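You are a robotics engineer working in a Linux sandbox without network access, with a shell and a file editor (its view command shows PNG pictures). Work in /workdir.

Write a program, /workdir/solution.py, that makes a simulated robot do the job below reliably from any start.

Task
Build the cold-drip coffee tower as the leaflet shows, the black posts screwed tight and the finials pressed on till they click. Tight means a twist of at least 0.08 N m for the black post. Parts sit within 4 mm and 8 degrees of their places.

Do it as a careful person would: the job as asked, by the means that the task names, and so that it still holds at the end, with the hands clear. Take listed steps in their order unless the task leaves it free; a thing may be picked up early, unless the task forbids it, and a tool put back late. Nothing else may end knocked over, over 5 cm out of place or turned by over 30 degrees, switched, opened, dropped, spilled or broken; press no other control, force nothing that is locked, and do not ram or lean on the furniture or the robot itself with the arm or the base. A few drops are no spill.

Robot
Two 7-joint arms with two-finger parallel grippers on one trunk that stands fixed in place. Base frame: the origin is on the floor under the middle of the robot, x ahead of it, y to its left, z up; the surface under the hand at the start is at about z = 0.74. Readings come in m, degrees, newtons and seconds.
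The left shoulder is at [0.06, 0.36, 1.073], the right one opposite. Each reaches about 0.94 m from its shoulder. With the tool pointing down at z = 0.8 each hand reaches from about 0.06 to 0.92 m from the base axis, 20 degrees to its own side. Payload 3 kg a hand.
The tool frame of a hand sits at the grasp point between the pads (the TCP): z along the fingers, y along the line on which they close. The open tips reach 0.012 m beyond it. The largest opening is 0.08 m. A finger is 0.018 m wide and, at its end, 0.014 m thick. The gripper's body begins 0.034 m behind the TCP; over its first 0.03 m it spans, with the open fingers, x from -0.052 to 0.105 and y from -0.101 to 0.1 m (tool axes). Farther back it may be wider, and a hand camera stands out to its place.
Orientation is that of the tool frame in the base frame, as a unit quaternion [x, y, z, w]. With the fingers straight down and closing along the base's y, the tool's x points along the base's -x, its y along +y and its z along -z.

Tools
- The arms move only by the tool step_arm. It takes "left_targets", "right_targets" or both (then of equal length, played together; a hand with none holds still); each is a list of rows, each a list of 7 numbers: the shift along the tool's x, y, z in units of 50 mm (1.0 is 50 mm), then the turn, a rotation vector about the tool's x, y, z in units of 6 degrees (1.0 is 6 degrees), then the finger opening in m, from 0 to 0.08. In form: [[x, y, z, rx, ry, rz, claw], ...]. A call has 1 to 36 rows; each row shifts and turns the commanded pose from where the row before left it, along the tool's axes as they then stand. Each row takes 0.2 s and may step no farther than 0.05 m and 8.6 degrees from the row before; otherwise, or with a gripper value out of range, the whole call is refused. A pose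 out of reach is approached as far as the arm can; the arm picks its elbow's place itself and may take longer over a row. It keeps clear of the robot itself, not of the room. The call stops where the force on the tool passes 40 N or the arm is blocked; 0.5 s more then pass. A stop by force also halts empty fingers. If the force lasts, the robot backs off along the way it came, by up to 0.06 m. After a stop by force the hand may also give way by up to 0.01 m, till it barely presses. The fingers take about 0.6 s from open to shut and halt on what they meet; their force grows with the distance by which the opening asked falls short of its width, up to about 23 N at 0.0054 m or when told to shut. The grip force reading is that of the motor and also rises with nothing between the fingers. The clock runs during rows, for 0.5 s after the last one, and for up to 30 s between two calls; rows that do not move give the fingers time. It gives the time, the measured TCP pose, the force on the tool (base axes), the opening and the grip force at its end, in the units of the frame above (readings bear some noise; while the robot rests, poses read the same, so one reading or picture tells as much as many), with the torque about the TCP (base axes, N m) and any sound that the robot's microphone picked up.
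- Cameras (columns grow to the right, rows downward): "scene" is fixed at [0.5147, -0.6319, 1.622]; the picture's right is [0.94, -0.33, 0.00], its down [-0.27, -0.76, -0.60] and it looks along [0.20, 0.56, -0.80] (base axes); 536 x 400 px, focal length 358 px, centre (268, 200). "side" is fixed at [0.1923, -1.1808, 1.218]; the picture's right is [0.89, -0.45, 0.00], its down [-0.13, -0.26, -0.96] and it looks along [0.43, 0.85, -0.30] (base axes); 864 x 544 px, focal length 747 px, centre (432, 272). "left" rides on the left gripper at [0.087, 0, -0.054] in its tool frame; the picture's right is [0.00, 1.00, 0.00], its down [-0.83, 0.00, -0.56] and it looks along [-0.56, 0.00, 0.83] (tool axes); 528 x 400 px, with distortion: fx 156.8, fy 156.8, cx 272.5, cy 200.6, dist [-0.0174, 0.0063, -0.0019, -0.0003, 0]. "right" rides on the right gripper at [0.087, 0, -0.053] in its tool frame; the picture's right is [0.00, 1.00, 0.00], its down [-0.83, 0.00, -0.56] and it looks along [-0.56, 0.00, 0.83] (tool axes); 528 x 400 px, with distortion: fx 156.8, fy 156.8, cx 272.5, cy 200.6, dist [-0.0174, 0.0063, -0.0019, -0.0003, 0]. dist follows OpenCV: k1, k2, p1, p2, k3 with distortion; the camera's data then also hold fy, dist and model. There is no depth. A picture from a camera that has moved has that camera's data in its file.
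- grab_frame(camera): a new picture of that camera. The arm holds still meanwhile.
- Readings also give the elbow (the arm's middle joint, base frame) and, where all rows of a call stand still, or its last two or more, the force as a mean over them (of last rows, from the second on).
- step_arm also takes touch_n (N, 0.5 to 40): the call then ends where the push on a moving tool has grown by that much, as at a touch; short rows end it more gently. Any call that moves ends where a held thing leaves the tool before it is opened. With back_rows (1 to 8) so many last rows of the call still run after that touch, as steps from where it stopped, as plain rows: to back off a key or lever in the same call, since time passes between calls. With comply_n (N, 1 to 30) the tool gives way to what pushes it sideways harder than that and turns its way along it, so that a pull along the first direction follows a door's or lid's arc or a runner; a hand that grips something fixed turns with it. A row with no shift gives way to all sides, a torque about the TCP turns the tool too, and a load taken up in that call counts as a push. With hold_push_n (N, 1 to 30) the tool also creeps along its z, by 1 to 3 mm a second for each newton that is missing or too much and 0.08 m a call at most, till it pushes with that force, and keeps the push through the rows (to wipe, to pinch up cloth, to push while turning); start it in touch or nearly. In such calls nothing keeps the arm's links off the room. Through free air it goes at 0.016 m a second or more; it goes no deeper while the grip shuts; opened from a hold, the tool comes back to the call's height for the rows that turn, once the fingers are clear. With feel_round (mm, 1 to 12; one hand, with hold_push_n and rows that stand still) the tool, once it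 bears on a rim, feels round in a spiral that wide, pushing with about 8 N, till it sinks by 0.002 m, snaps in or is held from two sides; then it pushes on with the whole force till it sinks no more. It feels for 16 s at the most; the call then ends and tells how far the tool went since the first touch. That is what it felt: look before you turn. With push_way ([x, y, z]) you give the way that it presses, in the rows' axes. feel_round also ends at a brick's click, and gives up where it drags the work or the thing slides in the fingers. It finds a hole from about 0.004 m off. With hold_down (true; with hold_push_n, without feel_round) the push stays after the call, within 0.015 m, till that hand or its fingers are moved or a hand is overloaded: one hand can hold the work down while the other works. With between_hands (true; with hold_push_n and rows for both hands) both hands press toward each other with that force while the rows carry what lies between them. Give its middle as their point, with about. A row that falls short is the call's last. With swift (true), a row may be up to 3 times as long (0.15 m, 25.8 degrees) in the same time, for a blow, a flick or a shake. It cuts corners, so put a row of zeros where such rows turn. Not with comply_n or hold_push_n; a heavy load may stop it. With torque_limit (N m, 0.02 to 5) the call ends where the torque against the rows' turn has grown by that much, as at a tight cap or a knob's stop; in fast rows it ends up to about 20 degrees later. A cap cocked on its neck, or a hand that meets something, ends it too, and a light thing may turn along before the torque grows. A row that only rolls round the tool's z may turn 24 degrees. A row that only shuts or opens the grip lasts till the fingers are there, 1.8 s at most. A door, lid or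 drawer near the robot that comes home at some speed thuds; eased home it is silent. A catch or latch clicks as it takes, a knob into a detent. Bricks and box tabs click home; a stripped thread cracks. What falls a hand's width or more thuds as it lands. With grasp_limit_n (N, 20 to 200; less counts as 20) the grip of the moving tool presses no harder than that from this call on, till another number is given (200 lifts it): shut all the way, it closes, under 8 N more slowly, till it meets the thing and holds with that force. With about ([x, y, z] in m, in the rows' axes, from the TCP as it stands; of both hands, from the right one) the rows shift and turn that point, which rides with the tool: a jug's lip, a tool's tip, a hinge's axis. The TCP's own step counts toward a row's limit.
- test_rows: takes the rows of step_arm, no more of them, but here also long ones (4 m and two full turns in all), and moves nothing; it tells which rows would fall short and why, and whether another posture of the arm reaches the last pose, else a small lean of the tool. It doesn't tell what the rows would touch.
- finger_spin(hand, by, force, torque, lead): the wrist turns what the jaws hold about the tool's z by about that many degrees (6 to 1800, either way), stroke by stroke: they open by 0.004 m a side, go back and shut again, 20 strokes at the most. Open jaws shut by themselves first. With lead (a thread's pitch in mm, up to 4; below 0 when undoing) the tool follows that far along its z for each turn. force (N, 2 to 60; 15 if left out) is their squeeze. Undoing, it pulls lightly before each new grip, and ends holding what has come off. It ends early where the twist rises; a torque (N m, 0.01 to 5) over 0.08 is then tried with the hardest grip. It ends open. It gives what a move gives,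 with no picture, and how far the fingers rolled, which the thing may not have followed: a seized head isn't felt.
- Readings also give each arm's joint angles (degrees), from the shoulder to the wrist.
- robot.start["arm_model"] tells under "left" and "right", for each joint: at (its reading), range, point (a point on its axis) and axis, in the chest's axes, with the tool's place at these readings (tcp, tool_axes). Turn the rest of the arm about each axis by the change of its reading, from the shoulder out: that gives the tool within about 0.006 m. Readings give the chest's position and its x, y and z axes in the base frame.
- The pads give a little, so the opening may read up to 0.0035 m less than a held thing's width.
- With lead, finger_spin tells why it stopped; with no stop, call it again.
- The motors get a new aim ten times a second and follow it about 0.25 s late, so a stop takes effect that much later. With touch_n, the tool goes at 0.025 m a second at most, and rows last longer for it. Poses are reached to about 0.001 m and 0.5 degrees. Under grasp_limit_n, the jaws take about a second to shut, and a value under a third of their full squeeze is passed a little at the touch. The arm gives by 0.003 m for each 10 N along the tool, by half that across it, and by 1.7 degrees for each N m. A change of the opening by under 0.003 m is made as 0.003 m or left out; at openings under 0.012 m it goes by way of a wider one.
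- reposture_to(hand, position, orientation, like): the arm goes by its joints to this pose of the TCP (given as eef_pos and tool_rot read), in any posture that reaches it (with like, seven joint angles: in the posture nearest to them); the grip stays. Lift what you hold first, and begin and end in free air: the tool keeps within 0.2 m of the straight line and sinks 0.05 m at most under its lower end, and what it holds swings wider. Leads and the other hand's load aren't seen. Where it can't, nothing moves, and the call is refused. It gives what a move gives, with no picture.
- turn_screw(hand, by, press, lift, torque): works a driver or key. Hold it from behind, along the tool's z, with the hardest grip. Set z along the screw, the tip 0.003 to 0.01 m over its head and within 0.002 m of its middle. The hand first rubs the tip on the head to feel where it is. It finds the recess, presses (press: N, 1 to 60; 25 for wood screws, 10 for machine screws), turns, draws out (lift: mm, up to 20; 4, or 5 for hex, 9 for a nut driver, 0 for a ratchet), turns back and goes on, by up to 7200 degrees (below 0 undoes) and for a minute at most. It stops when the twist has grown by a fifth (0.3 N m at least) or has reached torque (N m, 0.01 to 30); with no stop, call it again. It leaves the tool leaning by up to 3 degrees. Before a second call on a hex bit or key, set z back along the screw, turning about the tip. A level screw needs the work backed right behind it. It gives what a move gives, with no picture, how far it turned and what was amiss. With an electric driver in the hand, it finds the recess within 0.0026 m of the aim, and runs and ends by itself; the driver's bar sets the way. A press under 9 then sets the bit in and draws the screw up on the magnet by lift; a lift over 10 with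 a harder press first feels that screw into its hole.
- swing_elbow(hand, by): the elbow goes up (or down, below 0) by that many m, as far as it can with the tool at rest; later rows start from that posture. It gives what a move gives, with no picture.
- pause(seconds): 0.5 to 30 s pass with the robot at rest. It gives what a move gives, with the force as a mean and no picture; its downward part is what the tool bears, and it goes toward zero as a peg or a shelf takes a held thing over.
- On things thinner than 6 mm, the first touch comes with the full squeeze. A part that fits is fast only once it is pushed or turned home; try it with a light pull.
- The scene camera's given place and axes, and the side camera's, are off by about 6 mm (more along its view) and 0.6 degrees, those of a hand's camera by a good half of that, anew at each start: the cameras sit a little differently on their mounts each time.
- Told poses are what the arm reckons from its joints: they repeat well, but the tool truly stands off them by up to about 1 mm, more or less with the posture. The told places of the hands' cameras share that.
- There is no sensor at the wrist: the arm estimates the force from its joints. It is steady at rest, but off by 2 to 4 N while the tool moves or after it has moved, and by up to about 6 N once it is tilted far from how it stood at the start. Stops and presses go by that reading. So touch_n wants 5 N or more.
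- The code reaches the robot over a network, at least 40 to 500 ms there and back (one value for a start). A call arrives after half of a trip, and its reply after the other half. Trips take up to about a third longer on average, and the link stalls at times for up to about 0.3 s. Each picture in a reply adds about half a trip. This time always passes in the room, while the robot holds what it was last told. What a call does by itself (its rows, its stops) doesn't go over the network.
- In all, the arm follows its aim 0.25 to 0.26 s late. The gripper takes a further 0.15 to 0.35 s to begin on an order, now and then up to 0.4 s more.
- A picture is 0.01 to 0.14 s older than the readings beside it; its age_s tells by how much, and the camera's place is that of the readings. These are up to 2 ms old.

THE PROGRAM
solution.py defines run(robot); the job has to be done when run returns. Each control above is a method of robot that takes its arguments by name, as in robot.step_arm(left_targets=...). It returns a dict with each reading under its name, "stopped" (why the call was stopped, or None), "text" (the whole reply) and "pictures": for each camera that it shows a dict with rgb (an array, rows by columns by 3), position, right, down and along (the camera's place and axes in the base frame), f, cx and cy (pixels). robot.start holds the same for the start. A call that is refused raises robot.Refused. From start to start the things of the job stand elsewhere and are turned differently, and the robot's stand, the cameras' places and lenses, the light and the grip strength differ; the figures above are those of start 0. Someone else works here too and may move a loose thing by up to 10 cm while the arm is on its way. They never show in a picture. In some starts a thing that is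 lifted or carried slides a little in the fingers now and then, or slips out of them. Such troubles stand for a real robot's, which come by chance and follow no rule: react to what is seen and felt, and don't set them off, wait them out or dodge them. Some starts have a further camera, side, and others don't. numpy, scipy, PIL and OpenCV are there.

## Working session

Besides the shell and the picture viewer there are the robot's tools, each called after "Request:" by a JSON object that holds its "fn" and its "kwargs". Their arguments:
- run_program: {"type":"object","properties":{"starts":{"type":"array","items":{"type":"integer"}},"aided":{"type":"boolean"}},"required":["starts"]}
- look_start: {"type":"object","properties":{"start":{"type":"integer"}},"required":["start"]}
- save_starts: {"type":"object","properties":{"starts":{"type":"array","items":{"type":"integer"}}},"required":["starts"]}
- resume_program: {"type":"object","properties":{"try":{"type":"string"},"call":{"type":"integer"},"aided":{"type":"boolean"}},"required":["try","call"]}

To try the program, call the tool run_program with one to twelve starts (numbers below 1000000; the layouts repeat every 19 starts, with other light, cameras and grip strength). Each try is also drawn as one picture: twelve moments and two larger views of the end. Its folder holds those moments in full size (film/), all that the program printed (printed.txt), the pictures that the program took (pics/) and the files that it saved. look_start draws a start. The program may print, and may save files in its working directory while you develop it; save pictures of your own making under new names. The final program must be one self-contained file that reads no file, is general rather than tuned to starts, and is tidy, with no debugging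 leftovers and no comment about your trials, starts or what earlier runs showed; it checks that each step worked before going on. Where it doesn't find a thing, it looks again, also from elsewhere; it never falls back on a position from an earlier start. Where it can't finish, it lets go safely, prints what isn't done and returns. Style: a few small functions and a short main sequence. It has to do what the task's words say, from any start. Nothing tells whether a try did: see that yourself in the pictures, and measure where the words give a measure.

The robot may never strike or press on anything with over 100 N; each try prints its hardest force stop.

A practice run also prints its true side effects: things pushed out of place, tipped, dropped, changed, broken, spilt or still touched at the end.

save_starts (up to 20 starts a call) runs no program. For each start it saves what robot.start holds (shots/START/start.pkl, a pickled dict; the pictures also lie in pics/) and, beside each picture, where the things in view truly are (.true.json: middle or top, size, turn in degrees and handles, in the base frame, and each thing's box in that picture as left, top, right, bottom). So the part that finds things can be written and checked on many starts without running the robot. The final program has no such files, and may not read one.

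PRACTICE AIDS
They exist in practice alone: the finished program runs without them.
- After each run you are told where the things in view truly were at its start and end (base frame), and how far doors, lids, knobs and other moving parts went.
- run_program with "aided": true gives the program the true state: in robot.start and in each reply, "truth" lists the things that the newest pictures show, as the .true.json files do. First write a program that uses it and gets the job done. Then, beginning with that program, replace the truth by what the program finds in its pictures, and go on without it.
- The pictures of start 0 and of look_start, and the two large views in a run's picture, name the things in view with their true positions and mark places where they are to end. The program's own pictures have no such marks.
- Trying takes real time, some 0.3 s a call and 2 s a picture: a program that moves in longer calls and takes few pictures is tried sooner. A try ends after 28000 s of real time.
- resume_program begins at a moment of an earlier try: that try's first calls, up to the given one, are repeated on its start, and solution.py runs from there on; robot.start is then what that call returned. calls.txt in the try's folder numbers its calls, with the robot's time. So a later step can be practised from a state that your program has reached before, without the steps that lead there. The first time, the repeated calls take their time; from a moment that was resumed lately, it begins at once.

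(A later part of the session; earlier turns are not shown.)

```bash
cd /workdir; cat src/d_search.py
```

```text
# ---------------------------------------------------------------- searching

CELL = 0.002
RACK = 0.012
LEVELS = TABLE + np.array([0, RACK, DISC.height])
COUNTS = {'base': 1, 'shelf': 2, 'brass post': 3, 'black post': 3, 'needle': 1, 'lid': 1, 'finial': 3,
          'flask': 1, 'carafe': 1, 'cup': 1, 'sprinkler': 1, 'filter': 1}
CORES = {'base': 0.084, 'shelf': 0.04, 'black post': 0.012, 'brass post': 0.012, 'needle': 0.02, 'lid': 0.028,
         'finial': 0.01, 'flask': 0.034, 'carafe': 0.036, 'cup': 0.027, 'sprinkler': 0.027, 'filter': 0.019}
RACKED = ('black post', 'brass post', 'needle')

# What gives a part away: (feature, height over the table, inner radius, outer radius, weight).
ON_HOLDER = ('wood', 10, 10, 16, 0.4)
SIGNS = {
    'base': [('wood', 16, 0, 78, 0.8), ('rim', 16, 81, 86, 0.4)],
    'shelf': [('wood', 10, 28, 37, 0.9), ('wood', 10, 0, 14, -0.8), ('rim', 10, 23, 27, 0.3)],
    'black post': [('black', z, 0, 4, 0.35) for z in (50, 88, 115)] + [('black', 88, 20, 24, -0.6), ON_HOLDER],
    'brass post': [('brass', z, 0, 4, 0.35) for z in (30, 60, 88)],
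    'needle': [('brass', 127, 0, 6, 0.9), ('brass', 88, 0, 6, -0.3), ON_HOLDER],
    'lid': [('wood', 16, 8, 24, 0.8), ('wood', 16, 38, 42, -1.0), ('rim', 16, 26, 30, 0.4)],
    'finial': [('brass', 10, 0, 6, 1.1), ('brass', 10, 20, 26, -1.0), ('wood', 10, 18, 26, -0.6)],
    'flask': [('rim', 97, 23, 27, 0.8), ('rim', 72, 33, 37, 0.6)],
    'carafe': [('rim', 88, 21, 25, 0.8), ('rim', 54, 35, 39, 0.6)],
    'cup': [('rim', 60, 26, 30, 1.0), ('rim', 10, 20, 25, 0.4)],
    'sprinkler': [('rim', 16, 22, 30, 1.4), ('wood', 16, 0, 24, -1.0)],
    'filter': [('rim', 5, 18, 22, 0.9), ('rim', 46, 4, 8, 0.7), ('wood', 5, 0, 18, -1.0)],
}
FALLEN_SIGNS = {
    'black post': [('black', 10, 0, 5, 0.6), ('black', 10, 0, 50, 3.0)],
    'brass post': [('brass', 10, 0, 5, 0.6), ('brass', 10, 0, 40, 3.0)],
    'needle': [('brass', 9, 0, 6, 1.0)],
    'finial': [('brass', 10, 0, 6, 1.0)],
}
# The colour of a part, and between which heights along its axis it shows.
COLOURED = {'black post': ('black', 15, 90), 'brass post': ('brass', 15, 70), 'needle': ('brass', 110, 119),
            'finial': ('brass', 6, 15)}


def ramp(value, low, high):
    return np.clip((value - low) / (high - low), 0, 1)


def likeness(rgb, feature):
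    """How much the pixels look like wood, brass, black plastic, bare table or, with its direction, a rim."""
    red, green, blue = cv2.split(rgb)
    if feature == 'rim':
        light = np.log(cv2.GaussianBlur((red + green + blue) / 3, (0, 0), 0.7) + 0.1)
        slope = cv2.Sobel(light, -1, 0, 1, scale=1 / 8) + 1j * cv2.Sobel(light, -1, 1, 0, scale=1 / 8)
        return slope ** 2 / (np.abs(slope) ** 2 + 0.02 ** 2)
    if feature == 'black':
        return ramp(red, 0.3, 0.17)
    warmth, gold = (red - green) / (red + 0.05), (green - blue) / (red + 0.05)
    if feature == 'table':
        return ramp(red, 0.5, 0.7) * ramp(np.abs(warmth), 0.12, 0.07)
    brass = ramp(gold, 0.2, 0.34) * ramp(warmth, -0.02, 0.04)
    return brass if feature == 'brass' else ramp(warmth, 0.07, 0.14) * (1 - brass)


class Map:
    """What the views show on level planes over a rectangle of the table."""

    def __init__(self, views, low, high):
        self.views, self.layers = views, {}
        self.grid = np.stack(np.meshgrid(np.arange(low[0], high[0], CELL), np.arange(low[1], high[1], CELL),
                                         [0.0], indexing='ij'), -1)[:, :, 0].astype(np.float32)

    def layer(self, feature, height):
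        """The mean of a feature over the views, of which the nearest count most."""
        if (feature, height) not in self.layers:
            points, weights, total = self.grid[::4, ::4] + UP * (TABLE + height * MM), 1e-3, 0
            for view in self.views:
                nearness = (0.3 / np.linalg.norm(points - view.camera.p, axis=2)) ** 6
                fine = cv2.resize(np.dstack([view.project(points), nearness]).astype(np.float32), None, fx=4, fy=4)
                fine = np.roll(fine, (-1, -1), (0, 1))[:self.grid.shape[0], :self.grid.shape[1]]
                weight = view.sees(fine[..., :2]) * fine[..., 2]
                weights, total = weights + weight, total + weight * likeness(sample(view.rgb, fine[..., :2]), feature)
            self.layers[feature, height] = total / weights
        return self.layers[feature, height]

    def score(self, signs):
        total = 0
        for feature, height, inner, outer, weight in signs:
            span = np.arange(-math.ceil(outer * MM / CELL), math.ceil(outer * MM / CELL) + 1) * CELL / MM
            offsets = span[:, None] + 1j * span
            ring = (np.abs(offsets) >= inner) & (np.abs(offsets) <= outer)
            kernel = ring * (np.exp(-2j * np.angle(offsets)) if feature == 'rim' else 1) / ring.sum()
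            total = total + weight * signal.fftconvolve(self.layer(feature, height), kernel, 'same').real
        return total

    def lying_score(self, kind):
        """How well each place shows a lying part, by its colour or else by its outline."""
        if kind in FALLEN_SIGNS:
            return self.score(FALLEN_SIGNS[kind])
        spots, centre = self.grid[::2, ::2], self.grid.mean((0, 1))
        scores = [scan(FALLEN[kind], resting(kind, at_height(centre, TABLE), yaw, LYING[kind]), self.views,
                       spots.reshape(-1, 3) - centre) for yaw in range(0, 360, 10)]
        return cv2.resize(np.max(scores, 0).reshape(spots.shape[:2]), self.grid.shape[1::-1])

    def peaks(self, score, allowed, count, apart=0.01):
        """The places with the best scores, and these scores."""
        score = np.where(allowed, score, 0)
        tops = np.argwhere((score == ndimage.maximum_filter(score, 2 * round(apart / CELL) + 1)) & (score > 0.15))
        tops = sorted(map(tuple, tops), key=lambda top: -score[top])[:count]
        return [(self.grid[top].astype(float), float(score[top])) for top in tops]

    def table_edges(self):
        """The table's front edge and its right and left ends."""
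        labels, _ = ndimage.label(ndimage.binary_opening(self.layer('table', 0) > 0.4, iterations=4))
        top = labels == np.argmax(np.bincount(labels[labels > 0]))
        rows, columns = np.flatnonzero(top.sum(1) * CELL > 0.3), np.flatnonzero(top.sum(0) * CELL > 0.12)
        return self.grid[rows[0], 0, 0], self.grid[0, columns[0], 1], self.grid[0, columns[-1], 1]


def nearest_views(views, point, count):
    seeing = [view for view in views if view.sees(view.project(point))]
    return sorted(seeing, key=lambda view: np.linalg.norm(view.camera.p - point))[:count]


def measure(kind, place, views, reach=0.006):
    """Fits a part that stands near this place."""
    views = nearest_views(views, place, 4)
    yaws = {'base': range(0, 120, 5), 'shelf': range(0, 120, 6)}.get(kind, [0])
    play = [0.003, 0.003, 0, 0, 0, 3 * (kind in THREEFOLD)]
    if kind == 'base':
        place, reach = locate(DISC, [Pose(place)], grid(0.012, 0.002), views, play[:5] + [0]).pose.p, 0
        yaws = [max(yaws, key=lambda yaw: fit(STUDS, upright(place, yaw), views, np.zeros(6), [2]).support)]
    return locate(SHAPES[kind], [upright(place, yaw) for yaw in yaws], grid(reach, 0.002), views, play)


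def unclaimed(chart, kind, others, edges):
    """Where on the map a part could be, given the other parts (kind, pose) and the table's edges."""
    x, y = chart.grid[..., 0], chart.grid[..., 1]
    allowed = (x > edges[0] - 0.03) & (x < edges[0] + 0.52) & (y > edges[1] + 0.01)
    for other, pose in others:
        allowed &= np.hypot(x - pose.p[0], y - pose.p[1]) > CORES[other] + CORES[kind]
    return allowed


def search(chart, kind, count, others, edges):
    """The poses of up to count standing parts of a kind, the best first."""
    candidates, found, allowed = [], [], unclaimed(chart, kind, others, edges)
    for place, score in chart.peaks(chart.score(SIGNS[kind]), allowed, 2 * count + 4):
        result = measure(kind, at_height(place, TABLE + RACK * (kind in RACKED)), chart.views, 0.01)
        if result.support > FAINTLY and score > 0.45:
            candidates.append((score + 2 * result.support, result.pose))
    for _, pose in sorted(candidates, key=lambda candidate: -candidate[0]):
        if all(gap(pose.p, other.p) > 2 * CORES[kind] for other in found):
            found.append(pose)
    return found[:count]


def search_leaflet(views, near):
    """The leaflet's pose, if it is to be seen."""
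    result = locate(Leaflet(), [upright(near, yaw) for yaw in range(-18, 19, 3)], grid(0.2, 0.004),
                    nearest_views(views, near + UP * 0.05, 5), [0.003, 0.003, 0, 0, 0, 2])
    note('leaflet', '', result.support, result.pose.p * 1e3, result.pose.yaw)
    return result.pose if result.support > FAINTLY else None


def doubtful(kind, pose):
    """Whether a pose is sunk into the table or, for the two discs, which look much the same from both sides,
    fits only at a height where nothing bears them."""
    if kind in ('sprinkler', 'lid') and not 8 < pose.lean < 172:
        return np.abs(LEVELS + SHAPES[kind].height / 2 - middle(kind, pose)[2]).min() > 0.0023
    return underside(kind, pose) < TABLE - 0.004


def colour_shown(kind, pose, views):
    """The share of the views in which a part at this pose has its colour, if it has one to tell it by."""
    if kind not in COLOURED:
        return 1
    feature, low, high = COLOURED[kind]
    points, shares = pose.apply(np.outer(np.linspace(low, high, 9) * MM, UP)), []
    for view in views:
        uv = view.project(points)
        shares.append(np.mean(likeness(sample(view.rgb, uv[None]), feature) * view.sees(uv)))
    return sum(shares) / max(1, len(views))


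def any_pose(kind, place, views, reach, guess=None):
    """The best fit of a part near this place: standing, lying, leaning or upside down, on the table or on
    something low. With a guess at its pose, the search is finer."""
    place, sway = at_height(place, TABLE), 0.5 if SHAPES[kind].height > 0.05 else 3
    flat = grid(reach, max(0.0015, reach / 10))
    raised = np.vstack([flat + UP * z for z in LEVELS - TABLE])

    def best(poses, shifts, tilts):
        result = locate(shape_of(kind, poses[0]), poses, shifts, views, [0.002, 0.002, 0.002, *tilts, 3])
        trust = min(1, 0.6 + 1.2 * colour_shown(kind, result.pose, views))
        return result._replace(support=result.support * trust * (0.7 if doubtful(kind, result.pose) else 1))
    yaws = range(0, 120, 6) if kind == 'shelf' else [0]
    results = [best([upright(place, yaw) for yaw in yaws], raised, (sway, sway))]
    if kind in LYING:
        slants = (-12, -6, 0, 6, 12) if guess and kind in RACKED else (0,)
        results.append(best([resting(kind, place, yaw, LYING[kind] + slant) for yaw in range(0, 360, 8)
                             for slant in slants], raised, (0, 4)))
    if kind in UPENDED:
        results.append(best([resting(kind, place, 0, 180)], raised, (sway, sway)))
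    leaners = [best([guess], grid(0.003, 0.0015), (2, 2))] if guess else []
    if kind in RACKED and max(result.support for result in results + leaners) < 0.65:
        leaners.append(best([resting(kind, place, yaw, lean) for lean in range(12, 65, 8)
                             for yaw in np.arange(0, 360, 480 / lean)],
                            np.vstack([grid(0.028, 0.004) + UP * z for z in (0, RACK + 0.002)]), (4, 4)))
    elif kind not in RACKED + THREEFOLD:
        leaners.append(best([resting(kind, place, yaw, lean) for yaw in range(0, 360, 20) for lean in (10, 18, 26)],
                            flat, (3, 3)))
    return reduce(likelier, leaners, best_fit(results))


def finial_look(pose, view):
    """How well the view shows brass where a finial would be, and darkness in its bore alone."""
    shape, (body, bore) = SHAPES['finial'], np.zeros((2, *view.free.shape), np.uint8)
    fill(body, view.project(pose.apply(np.vstack(shape.hulls()))), 1)
    if pose.inverse().apply(view.camera.p)[2] < 0:
        fill(bore, view.project(pose.apply(circle(*shape.rings[0]).points)), 1)
    inside = ndimage.binary_erosion(body & view.free, iterations=2)
    if not inside.any():
        return 0
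    green = view.picture['rgb'][inside][:, 1]
    brass = likeness(view.picture['rgb'][body > 0][None] / view.white, 'brass')
    return np.mean(brass) + 1.25 * np.mean((green < 0.5 * np.percentile(green, 70)) == bore[inside])


def finial_pose(rough, views):
    """A finial's outline is much the same on its foot, side, cone and top, so all are tried and colours count too."""
    low, centre = underside('finial', rough.pose), middle('finial', rough.pose)
    levels = [level for level in [*LEVELS, TABLE + SHAPES['lid'].height] if abs(level - low) < 0.0061]
    results = [locate(SHAPES['finial'], [resting('finial', at_height(centre, level), yaw, lean)], grid(0.004, MM),
                      views, [0.002, 0.002, 0.001, 1, 3, 4])
               for level in levels for lean in (0, 90, 135, 180) for yaw in range(0, 360, 15 if lean % 180 else 360)]
    return max([rough] + results,
               key=lambda result: result.support + np.mean([finial_look(result.pose, view) for view in views]))


def polished(kind, pose, views):
    """A finer pose for a long part that lies or leans, as a highlight along it is easily taken for its edge."""
    pivot = upright(middle(kind, pose), pose.yaw)
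    poses = [pivot.nudged([0, 0, 0, 0, tilt, spin]) @ pivot.inverse() @ pose
             for tilt in range(-6, 7, 2) for spin in range(-4, 5, 2)]
    shifts = np.vstack([grid(0.004, MM) + UP * z * MM for z in range(-4, 5, 2)])
    return locate(SHAPES[kind], poses, shifts, views, [0.002, 0.002, 0.002, 0, 3, 3]).pose


def settled(kind, pose):
    """The pose, made to rest squarely on the table, a holder or the base where it nearly does."""
    if pose.lean < 5 and kind != 'needle':
        pose = upright(pose.p, pose.yaw)
    low = underside(kind, pose)
    level = min(LEVELS, key=lambda level: abs(level - low))
    return pose.shifted(UP * (level - low)) if abs(level - low) < 0.003 or low < TABLE else pose


def is_new(kind, pose, others):
    """Whether this is not just one of the other parts (kind, pose), or a stretch of a post."""
    centre = middle(kind, pose)
    posts = [np.linspace(at.p, top_end(other, at), 25) for other, at in others if other.endswith('post')]
    return (all(np.linalg.norm(middle(*other) - centre) > 0.014 for other in others)
            and all(np.linalg.norm(post - centre, axis=1).min() > 0.008 for post in posts))


def without_lookalikes(view, kind, others):
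    """The view with those parts masked that might be taken for this kind; the rest may bear or hold it."""
    view = copy.deepcopy(view)
    for other, pose in others:
        alike = other in COLOURED if kind in COLOURED else other not in THREEFOLD or kind in ('lid', 'shelf')
        if alike or pose.p[2] > TABLE + 0.05:
            view.cover(hulls_of(other, pose))
    return view


def search_fallen(chart, kind, others, edges, views):
    """Yields fits for a part that may have come to rest in any way, the best first."""
    allowed = unclaimed(chart, 'finial', [other for other in others if other[0] == kind != 'shelf'], edges)
    allowed &= np.abs(chart.grid[..., 0] - edges[0] - 0.24) < 0.23
    scores = [chart.score(SIGNS[kind])] + ([chart.lying_score(kind)] if kind in LYING else [])
    places = [place for score in scores for place, _ in chart.peaks(score, allowed, 6, 0.02)]
    reach = 0.06 if kind == 'needle' else 0.03 if kind in RACKED else 0.015
    results = [any_pose(kind, place, nearest_views(views, place, 3), reach) for place in places]
    for result in sorted(results, key=lambda result: -result.support):
        if result.support > FAINTLY and is_new(kind, result.pose, others):
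            others = others + [(kind, result.pose)]
            yield result
```

```bash
cd /workdir; sed -n 1,440p src/g_job.py
```

```text
# ---------------------------------------------------------------- the bench

def seats(kind, z, corners=False):
    return [(kind, pose) for _, pose in on_corners(None, z * MM)] if corners else [(kind, Pose(UP * z * MM))]


STEPS = (seats('black post', 20, True) + seats('carafe', 20) + seats('shelf', 124) + seats('cup', 120)
         + seats('filter', 123) + seats('sprinkler', 174) + seats('brass post', 134, True) + seats('shelf', 220)
         + seats('finial', 231, True) + seats('flask', 216) + seats('lid', 306) + seats('needle', 215))
LEFT_HANDED = ('black post', 'brass post', 'shelf')
AREA = (0.3, -0.8), (1.04, 0.62)


def tower_of(steps):
    return Group(SHAPES['base'].members + [(SHAPES[kind], seat) for kind, seat in steps])


class Bench:
    """The two hands, the parts on the table and the tower."""

    def __init__(self, robot):
        self.robot = robot
        self.hands = self.left, self.right = Hand(robot, 'left'), Hand(robot, 'right')
        self.parts, self.built, self.fixtures, self.lost, self.doubted = [], [], [], [], set()
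        self.base = self.edges = self.walls = None

    def hand_for(self, kind):
        return self.left if kind in LEFT_HANDED else self.right

    def of_kind(self, kind):
        return [part for part in self.parts if part.kind == kind]

    def things(self, without=(), built=None):
        """The kind and the pose of every part whose place is known."""
        return ([(part.kind, part.pose) for part in self.parts + [self.base] if part not in without]
                + [(kind, self.base.pose @ seat) for kind, seat in (self.built if built is None else built)])

    def top_on(self, kind, seat):
        return top_end(kind, self.base.pose @ seat)

    def room(self, without=(), built=None):
        columns = [column for thing in self.things(without, built) for column in columns_of(*thing)]
        return Room(np.array(columns + self.fixtures), *self.walls)

    def lose(self, part, why):
        """Notes that a part has to be looked for, and breaks the step off."""
        self.parts = [other for other in self.parts if other is not part]
        self.lost.append((part.kind, part.pose.p))
        raise Trouble(f'the {part.kind} {why}')


def park(bench, hand):
    if gap(hand.pose.p, hand.rest.p) > 0.01:
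        travel(bench, hand, hand.rest)
        if abs(hand.joints[2]) > 12:
            hand.straighten()


def travel(bench, hand, goal):
    """Goes up, across and down to the goal, with the other hand out of the way. An elbow that has drifted
    is set right first, the sooner when the goal is near the wall on the left."""
    if goal is not hand.rest:
        if abs(hand.joints[2]) > (12 if goal.p[1] > 0.25 else 35) and not hand.load:
            park(bench, hand)
        park(bench, bench.left if hand is bench.right else bench.right)
    if hand.load:
        way = low_way(hand, hand.pose.shifted(UP * 0.03), goal, bench.room(), bench.edges[0])
        hand.move(hand.pose.shifted(UP * 0.03), step=0.015)
        hand.check_load()
        hand.go(*way, goal, step=0.03)
        hand.check_load()
    else:
        columns = bench.room().columns if bench.base else np.array([[0, 0, 9, TABLE + 0.22]])
        hand.go(*way_over(hand, hand.pose, (hand.pose.p + goal.p) / 2, goal, columns), goal)


def lower(hand, tool, entry):
    """Feels its way down from entry over the tool pose, and tells how far over it the hand stopped."""
    hand.go(tool.shifted(UP * (entry + 0.005)), step=0.02)
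    hand.move(tool.shifted(-UP * 0.005), step=0.0025, touch_n=8)
    hand.check_load()
    return hand.pose.p[2] - tool.p[2]


def point_at(bench, point):
    """Brings shut fingertips over a point, and gives the hand and the pose in which they touch it."""
    options = []
    for hand, pitch in itertools.product(bench.hands, PITCHES[:3]):
        tools = [tool_pose(point, yaw, pitch) @ Pose([0, 0, -0.012]) for yaw in range(0, 360, 15)]
        cost, tool = best_tool(hand, tools, 0.02, bench.room())
        options.append((cost + 3 * gap(hand.pose.p, point) + (pitch / 6) ** 2, hand, tool))
    cost, hand, tool = min(options, key=lambda option: option[0])
    if cost > BLOCKED + 5:
        raise Stuck(f'no hand gets to {point.round(3)}')
    hand.grip(0)
    travel(bench, hand, tool.shifted(UP * 0.022))
    return hand, tool


def felt_at(bench, point):
    """Whether fingertips that come from above meet something at this point."""
    hand, tool = point_at(bench, point)
    height = lower(hand, tool.shifted(-UP * 0.003), 0.018) - 0.003
    note('felt', '', hand, height)
    hand.rise(0.04)
    return abs(height) < 0.004


# ---------------------------------------------------------------- finding the parts

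def told_offset(views):
    """By how much the told places of a camera are shifted, level, against those of its tool."""
    axes = np.vstack([np.c_[view.tool.R, np.eye(3)[:, :2]] for view in views])
    apart = np.hstack([view.picture['position'] - view.tool.p for view in views])
    return np.r_[np.linalg.lstsq(axes, apart, rcond=None)[0][3:], 0]


def calibrate(bench, hand, kind, pose, earlier):
    """Finds how the hand's camera sits on its mount, from looks at one part from several sides.
    Gives the earlier views and the new ones, all set right."""
    views = []
    for twist, z in ((75, 1.0), (75, 0.91), (-5, 0.91), (-85, 0.91), (-165, 0.91)):
        high = hand.drawn_in(hand.facing(at_height(pose.p, 1.0), twist))
        hand.go(Pose(at_height(high.p, z), high.R)) if views else travel(bench, hand, high)
        views.append(hand.look())
    hand.offset = told_offset(earlier + views)
    for view in views:
        view.camera = hand.camera(view.picture)
    result = best_fit(fit(SHAPES[kind], start, views, [0.005, 0.005, 0.0003, 0, 0, 3],
                          (14, 14, 11, 8, 6, 4, 3, 2, 2, 2), camera_play=[0.003, 0.003, 0.004, 0.5, 0.5, 0.5])
                      for start in (pose, measure(kind, pose.p, views, 0.012).pose))
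    note('calib', kind, result, pose)
    if result.support < 0.55:
        raise Trouble(f'the {hand.side} camera does not show the {kind} clearly')
    hand.mount = hand.mount @ result.camera
    for view in earlier + views:
        view.camera = hand.camera(view.picture)
    return earlier + views


def sweep(bench, hand, kind, stations):
    """Views from the stations (x, y, yaw), and from beside them till a part of this kind is found, on which the
    hand's camera is then calibrated."""
    views = []
    for inward, z in ((0, 1.0), (0.08, 1.04), (0.16, 0.98)):
        for x, y, yaw in stations:
            travel(bench, hand, hand.drawn_in(tool_pose([x, y - hand.sign * inward, z], yaw)))
            views.append(hand.look())
        chart = Map(views, *AREA)
        bench.edges = bench.edges or chart.table_edges()
        for pose in search(chart, kind, 1, [], bench.edges):
            return calibrate(bench, hand, kind, pose, views)
    raise Stuck(f'no {kind} is to be seen')


def survey(bench):
    """Looks the table over and finds the parts."""
    views = sweep(bench, bench.right, 'base', ((0.53, -0.52, 0), (0.76, -0.52, 60), (0.76, -0.3, 120),
                                               (0.53, -0.3, 0), (0.53, -0.08, 0), (0.74, -0.08, 120)))
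    views += sweep(bench, bench.left, 'shelf', ((0.53, 0.36, 0), (0.76, 0.38, -90),
                                                (0.76, 0.14, -120), (0.53, 0.12, 0)))
    chart, things, missing = Map(views, *AREA), [], []
    for kind, count in COUNTS.items():
        found = search(chart, kind, count, things, bench.edges)
        things += [(kind, pose) for pose in found]
        missing += [kind] * (count - len(found))
    if 'base' in missing:
        raise Trouble('the base is not to be seen')
    bench.base, *bench.parts = [Part(*thing) for thing in things]
    leaflet = search_leaflet(views, np.array([bench.edges[0] + 0.46, bench.base.pose.p[1], TABLE]))
    bench.fixtures = holder_columns(things) + (leaflet_columns(leaflet) if leaflet else [])
    bench.walls = bench.edges[0] + 0.45, max(pose.p[1] for _, pose in things) + 0.11
    bench.lost = [(kind, bench.base.pose.p) for kind in missing]


def look_round(bench, point, height, count):
    """Views of a point from several sides, from this height or as near to it as there is room."""
    hand = min(bench.hands, key=lambda hand: gap(hand.shoulder, point))
    hand.claw, room, views = OPEN, bench.room(), []
    for sector in sorted(np.array_split(np.arange(-170, 91, 20), count),
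                         key=lambda sector: sector[0] * (-1 if hand.twist(hand.pose) > -40 else 1)):
        options = []
        for twist, back in itertools.product(sector, (0, 0.04, 0.08, 0.12)):
            pose = hand.drawn_in(hand.facing(at_height(point, height), twist) @ Pose([back, 0, 0]))
            pose = Pose(at_height(pose.p, max(height, passing_height(hand, pose, room.columns, 0.022))), pose.R)
            pose = hand.drawn_in(pose)
            eye = pose.apply([0.087, 0, -0.054])
            options.append((awkwardness(hand, pose, room) / 30 + np.linalg.norm(eye - point)
                            + abs(twist - sector.mean()) / 2000, pose))
        travel(bench, hand, min(options, key=lambda option: option[0])[1])
        views.append(hand.look())
    return views


def find_tower(bench, near):
    """Finds the base, with what stands on it, after it has been moved."""
    views = look_round(bench, near, max(0.92, TABLE + tower_of(bench.built).height + 0.03), 2)
    if bench.built:
        poses = [upright(near, bench.base.pose.yaw + yaw) for yaw in range(-60, 60, 6)]
    else:
        poses = search(Map(views, near - 0.25, near + 0.25), 'base', 1, [], bench.edges) or [bench.base.pose]
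    shifts = grid(0.12 if bench.built else 0, 0.003)
    result = locate(tower_of(bench.built), poses, shifts, views, [0.003, 0.003, 0, 0, 0, 3])
    note('found', 'base', result, bench.base.pose)
    if result.support < CLEARLY:
        raise Trouble('the base is not to be seen')
    bench.base.pose = result.pose
    for part in bench.parts:
        part.move_before = None


def on_tower(bench, number, views, reach):
    """The best fit for a step's part on or about its seat."""
    kind, seat = STEPS[number]
    shape = Group([(SHAPES[kind], seat)], tower_of(STEPS[:number]).members)
    shifts = np.vstack([grid(reach, 0.002) + UP * z for z in np.arange(0, min(GRIPS[kind].entry, 0.024) + MM, 0.003)])
    play = [0.002, 0.002, 0.001, 0, 0, 0]
    result = likelier(fit(shape, bench.base.pose, views, play), locate(shape, [bench.base.pose], shifts, views, play))
    return result._replace(pose=result.pose @ seat)


def find_part(bench, kind, near):
    """Looks for a part round a place, and then all over the table."""
    due = STEPS[len(bench.built)]
    if kind == due[0] == 'filter' and gap(near, bench.base.pose.p) < 0.06 and felt_at(bench, bench.top_on(*due)):
        return bench.built.append(due)
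    stations = [np.array([bench.edges[0] + x, y, TABLE]) for x in (0.1, 0.32) for y in np.arange(-0.55, 0.4, 0.23)]
    for centre in [at_height(near, TABLE)] + sorted(stations, key=lambda station: gap(station, near)):
        views = look_round(bench, centre, 0.96, 3)
        if kind == due[0] != 'filter' and gap(centre, bench.base.pose.p) < 0.1:
            result = on_tower(bench, len(bench.built), views, 0.025)
            if result.support > SURELY and colour_shown(kind, result.pose, views) > 0.4:
                return bench.parts.append(Part(kind, result.pose))
        chart = Map([without_lookalikes(view, kind, bench.things()) for view in views], centre - 0.22, centre + 0.22)
        for guess in itertools.islice(search_fallen(chart, kind, bench.things(), bench.edges, views), 2):
            note('guess', kind, guess, guess.pose)
            place = middle(kind, guess.pose)
            close = look_round(bench, place, top_of(kind, guess.pose) + 0.07, 2)
            result = any_pose(kind, place, close, 0.024 if kind in RACKED else 0.012, guess.pose)
            result = finial_pose(result, close) if kind == 'finial' else result
            note('found', kind, result, guess.pose)
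            if result.support > (CLEARLY if kind == 'needle' else SURELY) and is_new(kind, result.pose, bench.things()):
                long_way = kind in RACKED and result.pose.lean > 5
                pose = polished(kind, result.pose, close + views) if long_way else result.pose
                return bench.parts.append(Part(kind, settled(kind, pose)))
    raise Stuck(f'the {kind} is not to be found')


# ---------------------------------------------------------------- taking and setting down

def look_at(hand, kind, pose, reach):
    """Fits a part that rests near this pose."""
    spins = (0,) if standing(pose) else (-8, -4, 0, 4, 8)
    pivot = Pose(middle(kind, pose))
    poses = [upright(pivot.p, spin) @ pivot.inverse() @ pose for spin in spins]
    play = [0.003, 0.003, 0, 0, 0, 3 * (kind in THREEFOLD or not standing(pose))]
    shape, views = shape_of(kind, pose), [hand.look()]
    return best_fit([fit(shape, pose, views, play), locate(shape, poses, grid(reach, reach / 10), views, play)])


def take(bench, part, plan):
    """Looks at a part from close by and grips it."""
    hand, width = plan.hand, GRIPS[part.kind].width
    over = UP * (top_of(part.kind, part.pose) - plan.take.p[2])
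    hand.claw = OPEN
    travel(bench, hand, hand.drawn_in(plan.take.shifted(over + UP * 0.035)))
    result = look_at(hand, part.kind, part.pose, 0.015)
    note('take', part.kind, result, part.pose)
    if result.support < FAINTLY:
        bench.lose(part, 'is not where it was')
    tool, part.pose = result.pose @ part.pose.inverse() @ plan.take, result.pose
    hand.claw = min(OPEN, width + (0.012 if part.kind == 'base' else 0.018))
    hand.go(tool.shifted(over + UP * 0.019))
    if not hand.move(tool, step=0.005, touch_n=10) or hand.pose.p[2] < tool.p[2] + 0.002:
        hand.grip(0)
    if abs(hand.opening - width) > 0.003:
        hand.failed.append(tool)
        hand.grip(width + 0.018)
        hand.move(tool.shifted(over + UP * 0.025), step=0.02)
        bench.lose(part, 'has not come between the fingers')


def pick(bench, part, plan):
    """Makes a part the load of the plan's hand."""
    hand, centred = plan.hand, plan.take.inverse() @ part.pose
    take(bench, part, plan)
    held = hand.pose.inverse() @ part.pose
    held.p[1] = centred.p[1]
    hand.load = Load(part.kind, held, held, hand.pose, standing(part.pose), GRIPS[part.kind].width)
    bench.parts.remove(part)


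def carry(bench, plan, lift):
    """Brings the load to a little over where the plan puts it."""
    travel(bench, plan.hand, plan.hand.drawn_in(plan.put.shifted(UP * lift + 0.012 * heading(plan.put.yaw))))


def look_at_load(hand):
    """Measures how far the held part has slid or swung, and gives the view with it masked out."""
    load, view = hand.load, hand.look()
    shape, pivot = (SHAPES if load.stood else FALLEN)[load.kind], upright(hand.pose.p, hand.pose.yaw)
    swings = not load.stood and shape.height > 0.03
    play = [0.0005 if load.stood else 0.002, 0.0007, 0.002, 0.3, 2 if swings else 0.7, load.kind == 'shelf']
    on_pivot = pivot.inverse() @ hand.pose @ load.gripped
    poses = [pivot @ leaning([0, 0, 0], 0, swing) @ on_pivot @ upright([0, 0, 0], spin)
             for swing in (range(-45, 46, 3) if swings else [0])
             for spin in (range(-12, 13, 2) if load.kind == 'shelf' else [0])]
    result = likelier(fit(shape, hand.pose @ load.pose, [view], play, pivot=pivot),
                      locate(shape, poses, np.outer(np.arange(-0.014, 0.0011, MM), UP), [view], play, pivot))
    note('held', load.kind, result, hand.pose @ load.pose)
    if result.support > FAINTLY:
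        load.pose = hand.pose.inverse() @ result.pose
    view.cover(hulls_of(load.kind, hand.pose @ load.pose))
    return view


def tool_for(hand, target):
    """The tool pose nearest to the present one that sets the held part down at the target."""
    held = hand.pose @ hand.load.pose
    if hand.load.kind == 'shelf':
        return upright(target.p, held.yaw - wrap(held.yaw - target.yaw, 120)) @ hand.load.pose.inverse()
    righting = Rotation.align_vectors([target.R[:, 2]], [held.R[:, 2]])[0].as_matrix()
    return Pose(target.p, righting @ held.R) @ hand.load.pose.inverse()


def let_go(hand):
    load, hand.load = hand.load, None
    hand.grip(GRIPS[load.kind].width + (0.005 if load.kind == 'filter' else 0.012))
    hand.rise(max(0, top_of(load.kind, hand.pose @ load.pose) - hand.pose.p[2]) + 0.035)


def spare_place(bench, hand):
    """The lowest tool pose for setting the held part down: where it was taken or, as a post's peg is easily missed,
    so near to the bare table that a post that hangs askew comes to lie there."""
    load, tools = hand.load, []
    if load.stood and load.kind.endswith('post'):
        tools = [tool_pose(pose.p + UP * 0.025, yaw) for yaw in range(0, 360, 20)
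                 for _, pose in standing_places(bench, Part(load.kind, Pose(at_height(hand.pose.p, TABLE))), ())[:3]]
    return best_tool(hand, tools, 0.15, bench.room())[1] or load.taken


def put_down(bench, hand):
    """Sets down what the hand still holds, however low it hangs now. Either way it has to be looked for."""
    load, tool = hand.load, hand.load.taken
    hand.grip(0)
    if hand.opening > 0.003:
        sunk = 0.035 * (hand.opening < GRIPS[load.kind].width - 0.003)
        load.pose, load.width = load.gripped.shifted(-sunk * UP @ hand.pose.R), hand.opening
        if gap(hand.pose.p, tool.p) > 0.003:
            tool = spare_place(bench, hand)
            travel(bench, hand, hand.drawn_in(Pose(at_height(tool.p, load.taken.p[2] + sunk + 0.03), tool.R)))
        hand.move(tool.shifted(-UP * 0.004), step=0.004, touch_n=8)
    bench.lost.append((load.kind, hand.pose.p))
    let_go(hand)


# ---------------------------------------------------------------- making room

def table_spots(bench, part, radius, step):
    """Spots on the table, within reach of the part's hand, with this much room to the table's edges."""
    (front, right, _), shoulder = bench.edges, bench.hand_for(part.kind).shoulder
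    spots = at_height(middle(part.kind, part.pose), TABLE) + grid(0.6, step)
    (x, y, _), span = spots.T, distances(spots, shoulder, shoulder)
    return spots[(front + radius + 0.01 < x) & (x < front + 0.42 - radius) & (right + 0.04 < y - radius)
                 & (y + radius < bench.walls[1] - 0.1) & (0.35 < span) & (span < 0.77)]


def best_few(places):
    """The cheapest of the places (cost, pose) that lie well apart."""
    few = []
    for cost, pose in sorted(places, key=lambda place: place[0]):
        if len(few) < 6 and all(gap(pose.p, other.p) > 0.05 for _, other in few):
            few.append((cost, pose))
    return few


def standing_places(bench, part, keep_clear):
    """Poses from which a part's hand can later take it straight from above, with their costs."""
    radius, shoulder = SHAPES[part.kind].radius, bench.hand_for(part.kind).shoulder
    may_roll = part.kind in RACKED or not standing(part.pose)
    brink = bench.edges[0] + (0.18 if may_roll else radius + 0.05)
    spots = table_spots(bench, part, radius, 0.02)
    free = beside(spots, bench.room([part]).columns).min(1) - radius
    tower = keep_clear[1] if keep_clear else bench.base.pose.p
    shadow = np.array([distances(tower[None], shoulder, spot)[0] for spot in spots])
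    way, wanted = distances(spots, part.pose.p, part.pose.p), 0.14 if upended(part.pose) else 0.06
    costs = (way + 10 * (wanted - free).clip(0) + 20 * (0.19 - shadow).clip(0)
             + 2 * (distances(spots, shoulder, shoulder) - 0.65).clip(0) + 10 * (brink - spots[:, 0]).clip(0))
    usable = (free > 0.01) & (way >= 0.07 * upended(part.pose))
    if keep_clear:
        usable &= distances(spots, *keep_clear) > DISC.radius + 0.018 + radius
    lean = 0 if standing(part.pose) else 180 if upended(part.pose) else RIGHTING.get(part.kind, 0)
    pose = resting(part.kind, np.zeros(3), part.pose.yaw, lean)
    return best_few((cost, pose.shifted(spot)) for cost, spot in zip(costs[usable], spots[usable]))


def lying_places(bench, part):
    """Poses in which a part could lie so that its hand can take it slantwise by its top end, with their costs."""
    kind, hand, room, places = part.kind, bench.hand_for(part.kind), bench.room([part]), []
    lean = (UPENDED if upended(part.pose) else LYING)[kind]
    level, spots = resting(kind, np.zeros(3), 0, lean), table_spots(bench, part, SHAPES[kind].height / 2, 0.03)
    _, (slantwise,) = next(holds(Part(kind, resting(kind, np.zeros(3), 0, LYING[kind])), PITCHES[-1]))
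    for spot, yaw in itertools.product(spots[beside(spots, room.columns).min(1) > 0.02], range(0, 360, 30)):
        pose, tool = upright(spot, yaw) @ level, upright(spot, yaw) @ slantwise
        if hand.reaches(tool) and gap(spot, part.pose.p) < 0.45:
            outline = np.array(columns_of(kind, pose))
            free = np.min(beside(outline, room.columns) - outline[:, 2:3])
            if free > 0.008:
                places.append((awkwardness(hand, tool, room, GRIPS[kind].width + 0.018) + 3 * gap(spot, part.pose.p)
                               + 20 * max(0, 0.03 - free) + 12 * max(0, bench.edges[0] + 0.2 - spot[0]), pose))
    return best_few(places)


def lies_free(bench, part, room):
    outline = np.array(columns_of(part.kind, part.pose))
    return (np.min(beside(outline, room.columns) - outline[:, 2:3]) > -0.006
            and outline[:, 0].min() > bench.edges[0] + 0.05)


def ways_out(bench, part):
    """Yields the free level shifts that bring a lying part to where a hand can grip it."""
    room = bench.room([part])
    for angle in range(0, 360, 30 if part.kind == 'finial' else 90):
        for shift in np.outer(np.arange(0.04, 0.13, 0.02), heading(part.pose.yaw + angle)):
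            there = Part(part.kind, part.pose.shifted(shift))
            if not lies_free(bench, there, above_floor(room, part)):
                break
            if taking_cost(bench, there, room) < FAIR:
                yield shift
                break


def strokes(bench, room, point, yaw, level, shift, opening):
    """Yields the plans by which fingertips come down to a level at this point and shift from there.
    The room lacks the part that they move, which only the palm has to keep off."""
    everything = bench.room()
    for hand, pitch in itertools.product(bench.hands, (28, 21, 14) + PITCHES):
        tool = tool_pose(point, yaw, pitch) @ Pose([0, 0, -0.008])
```

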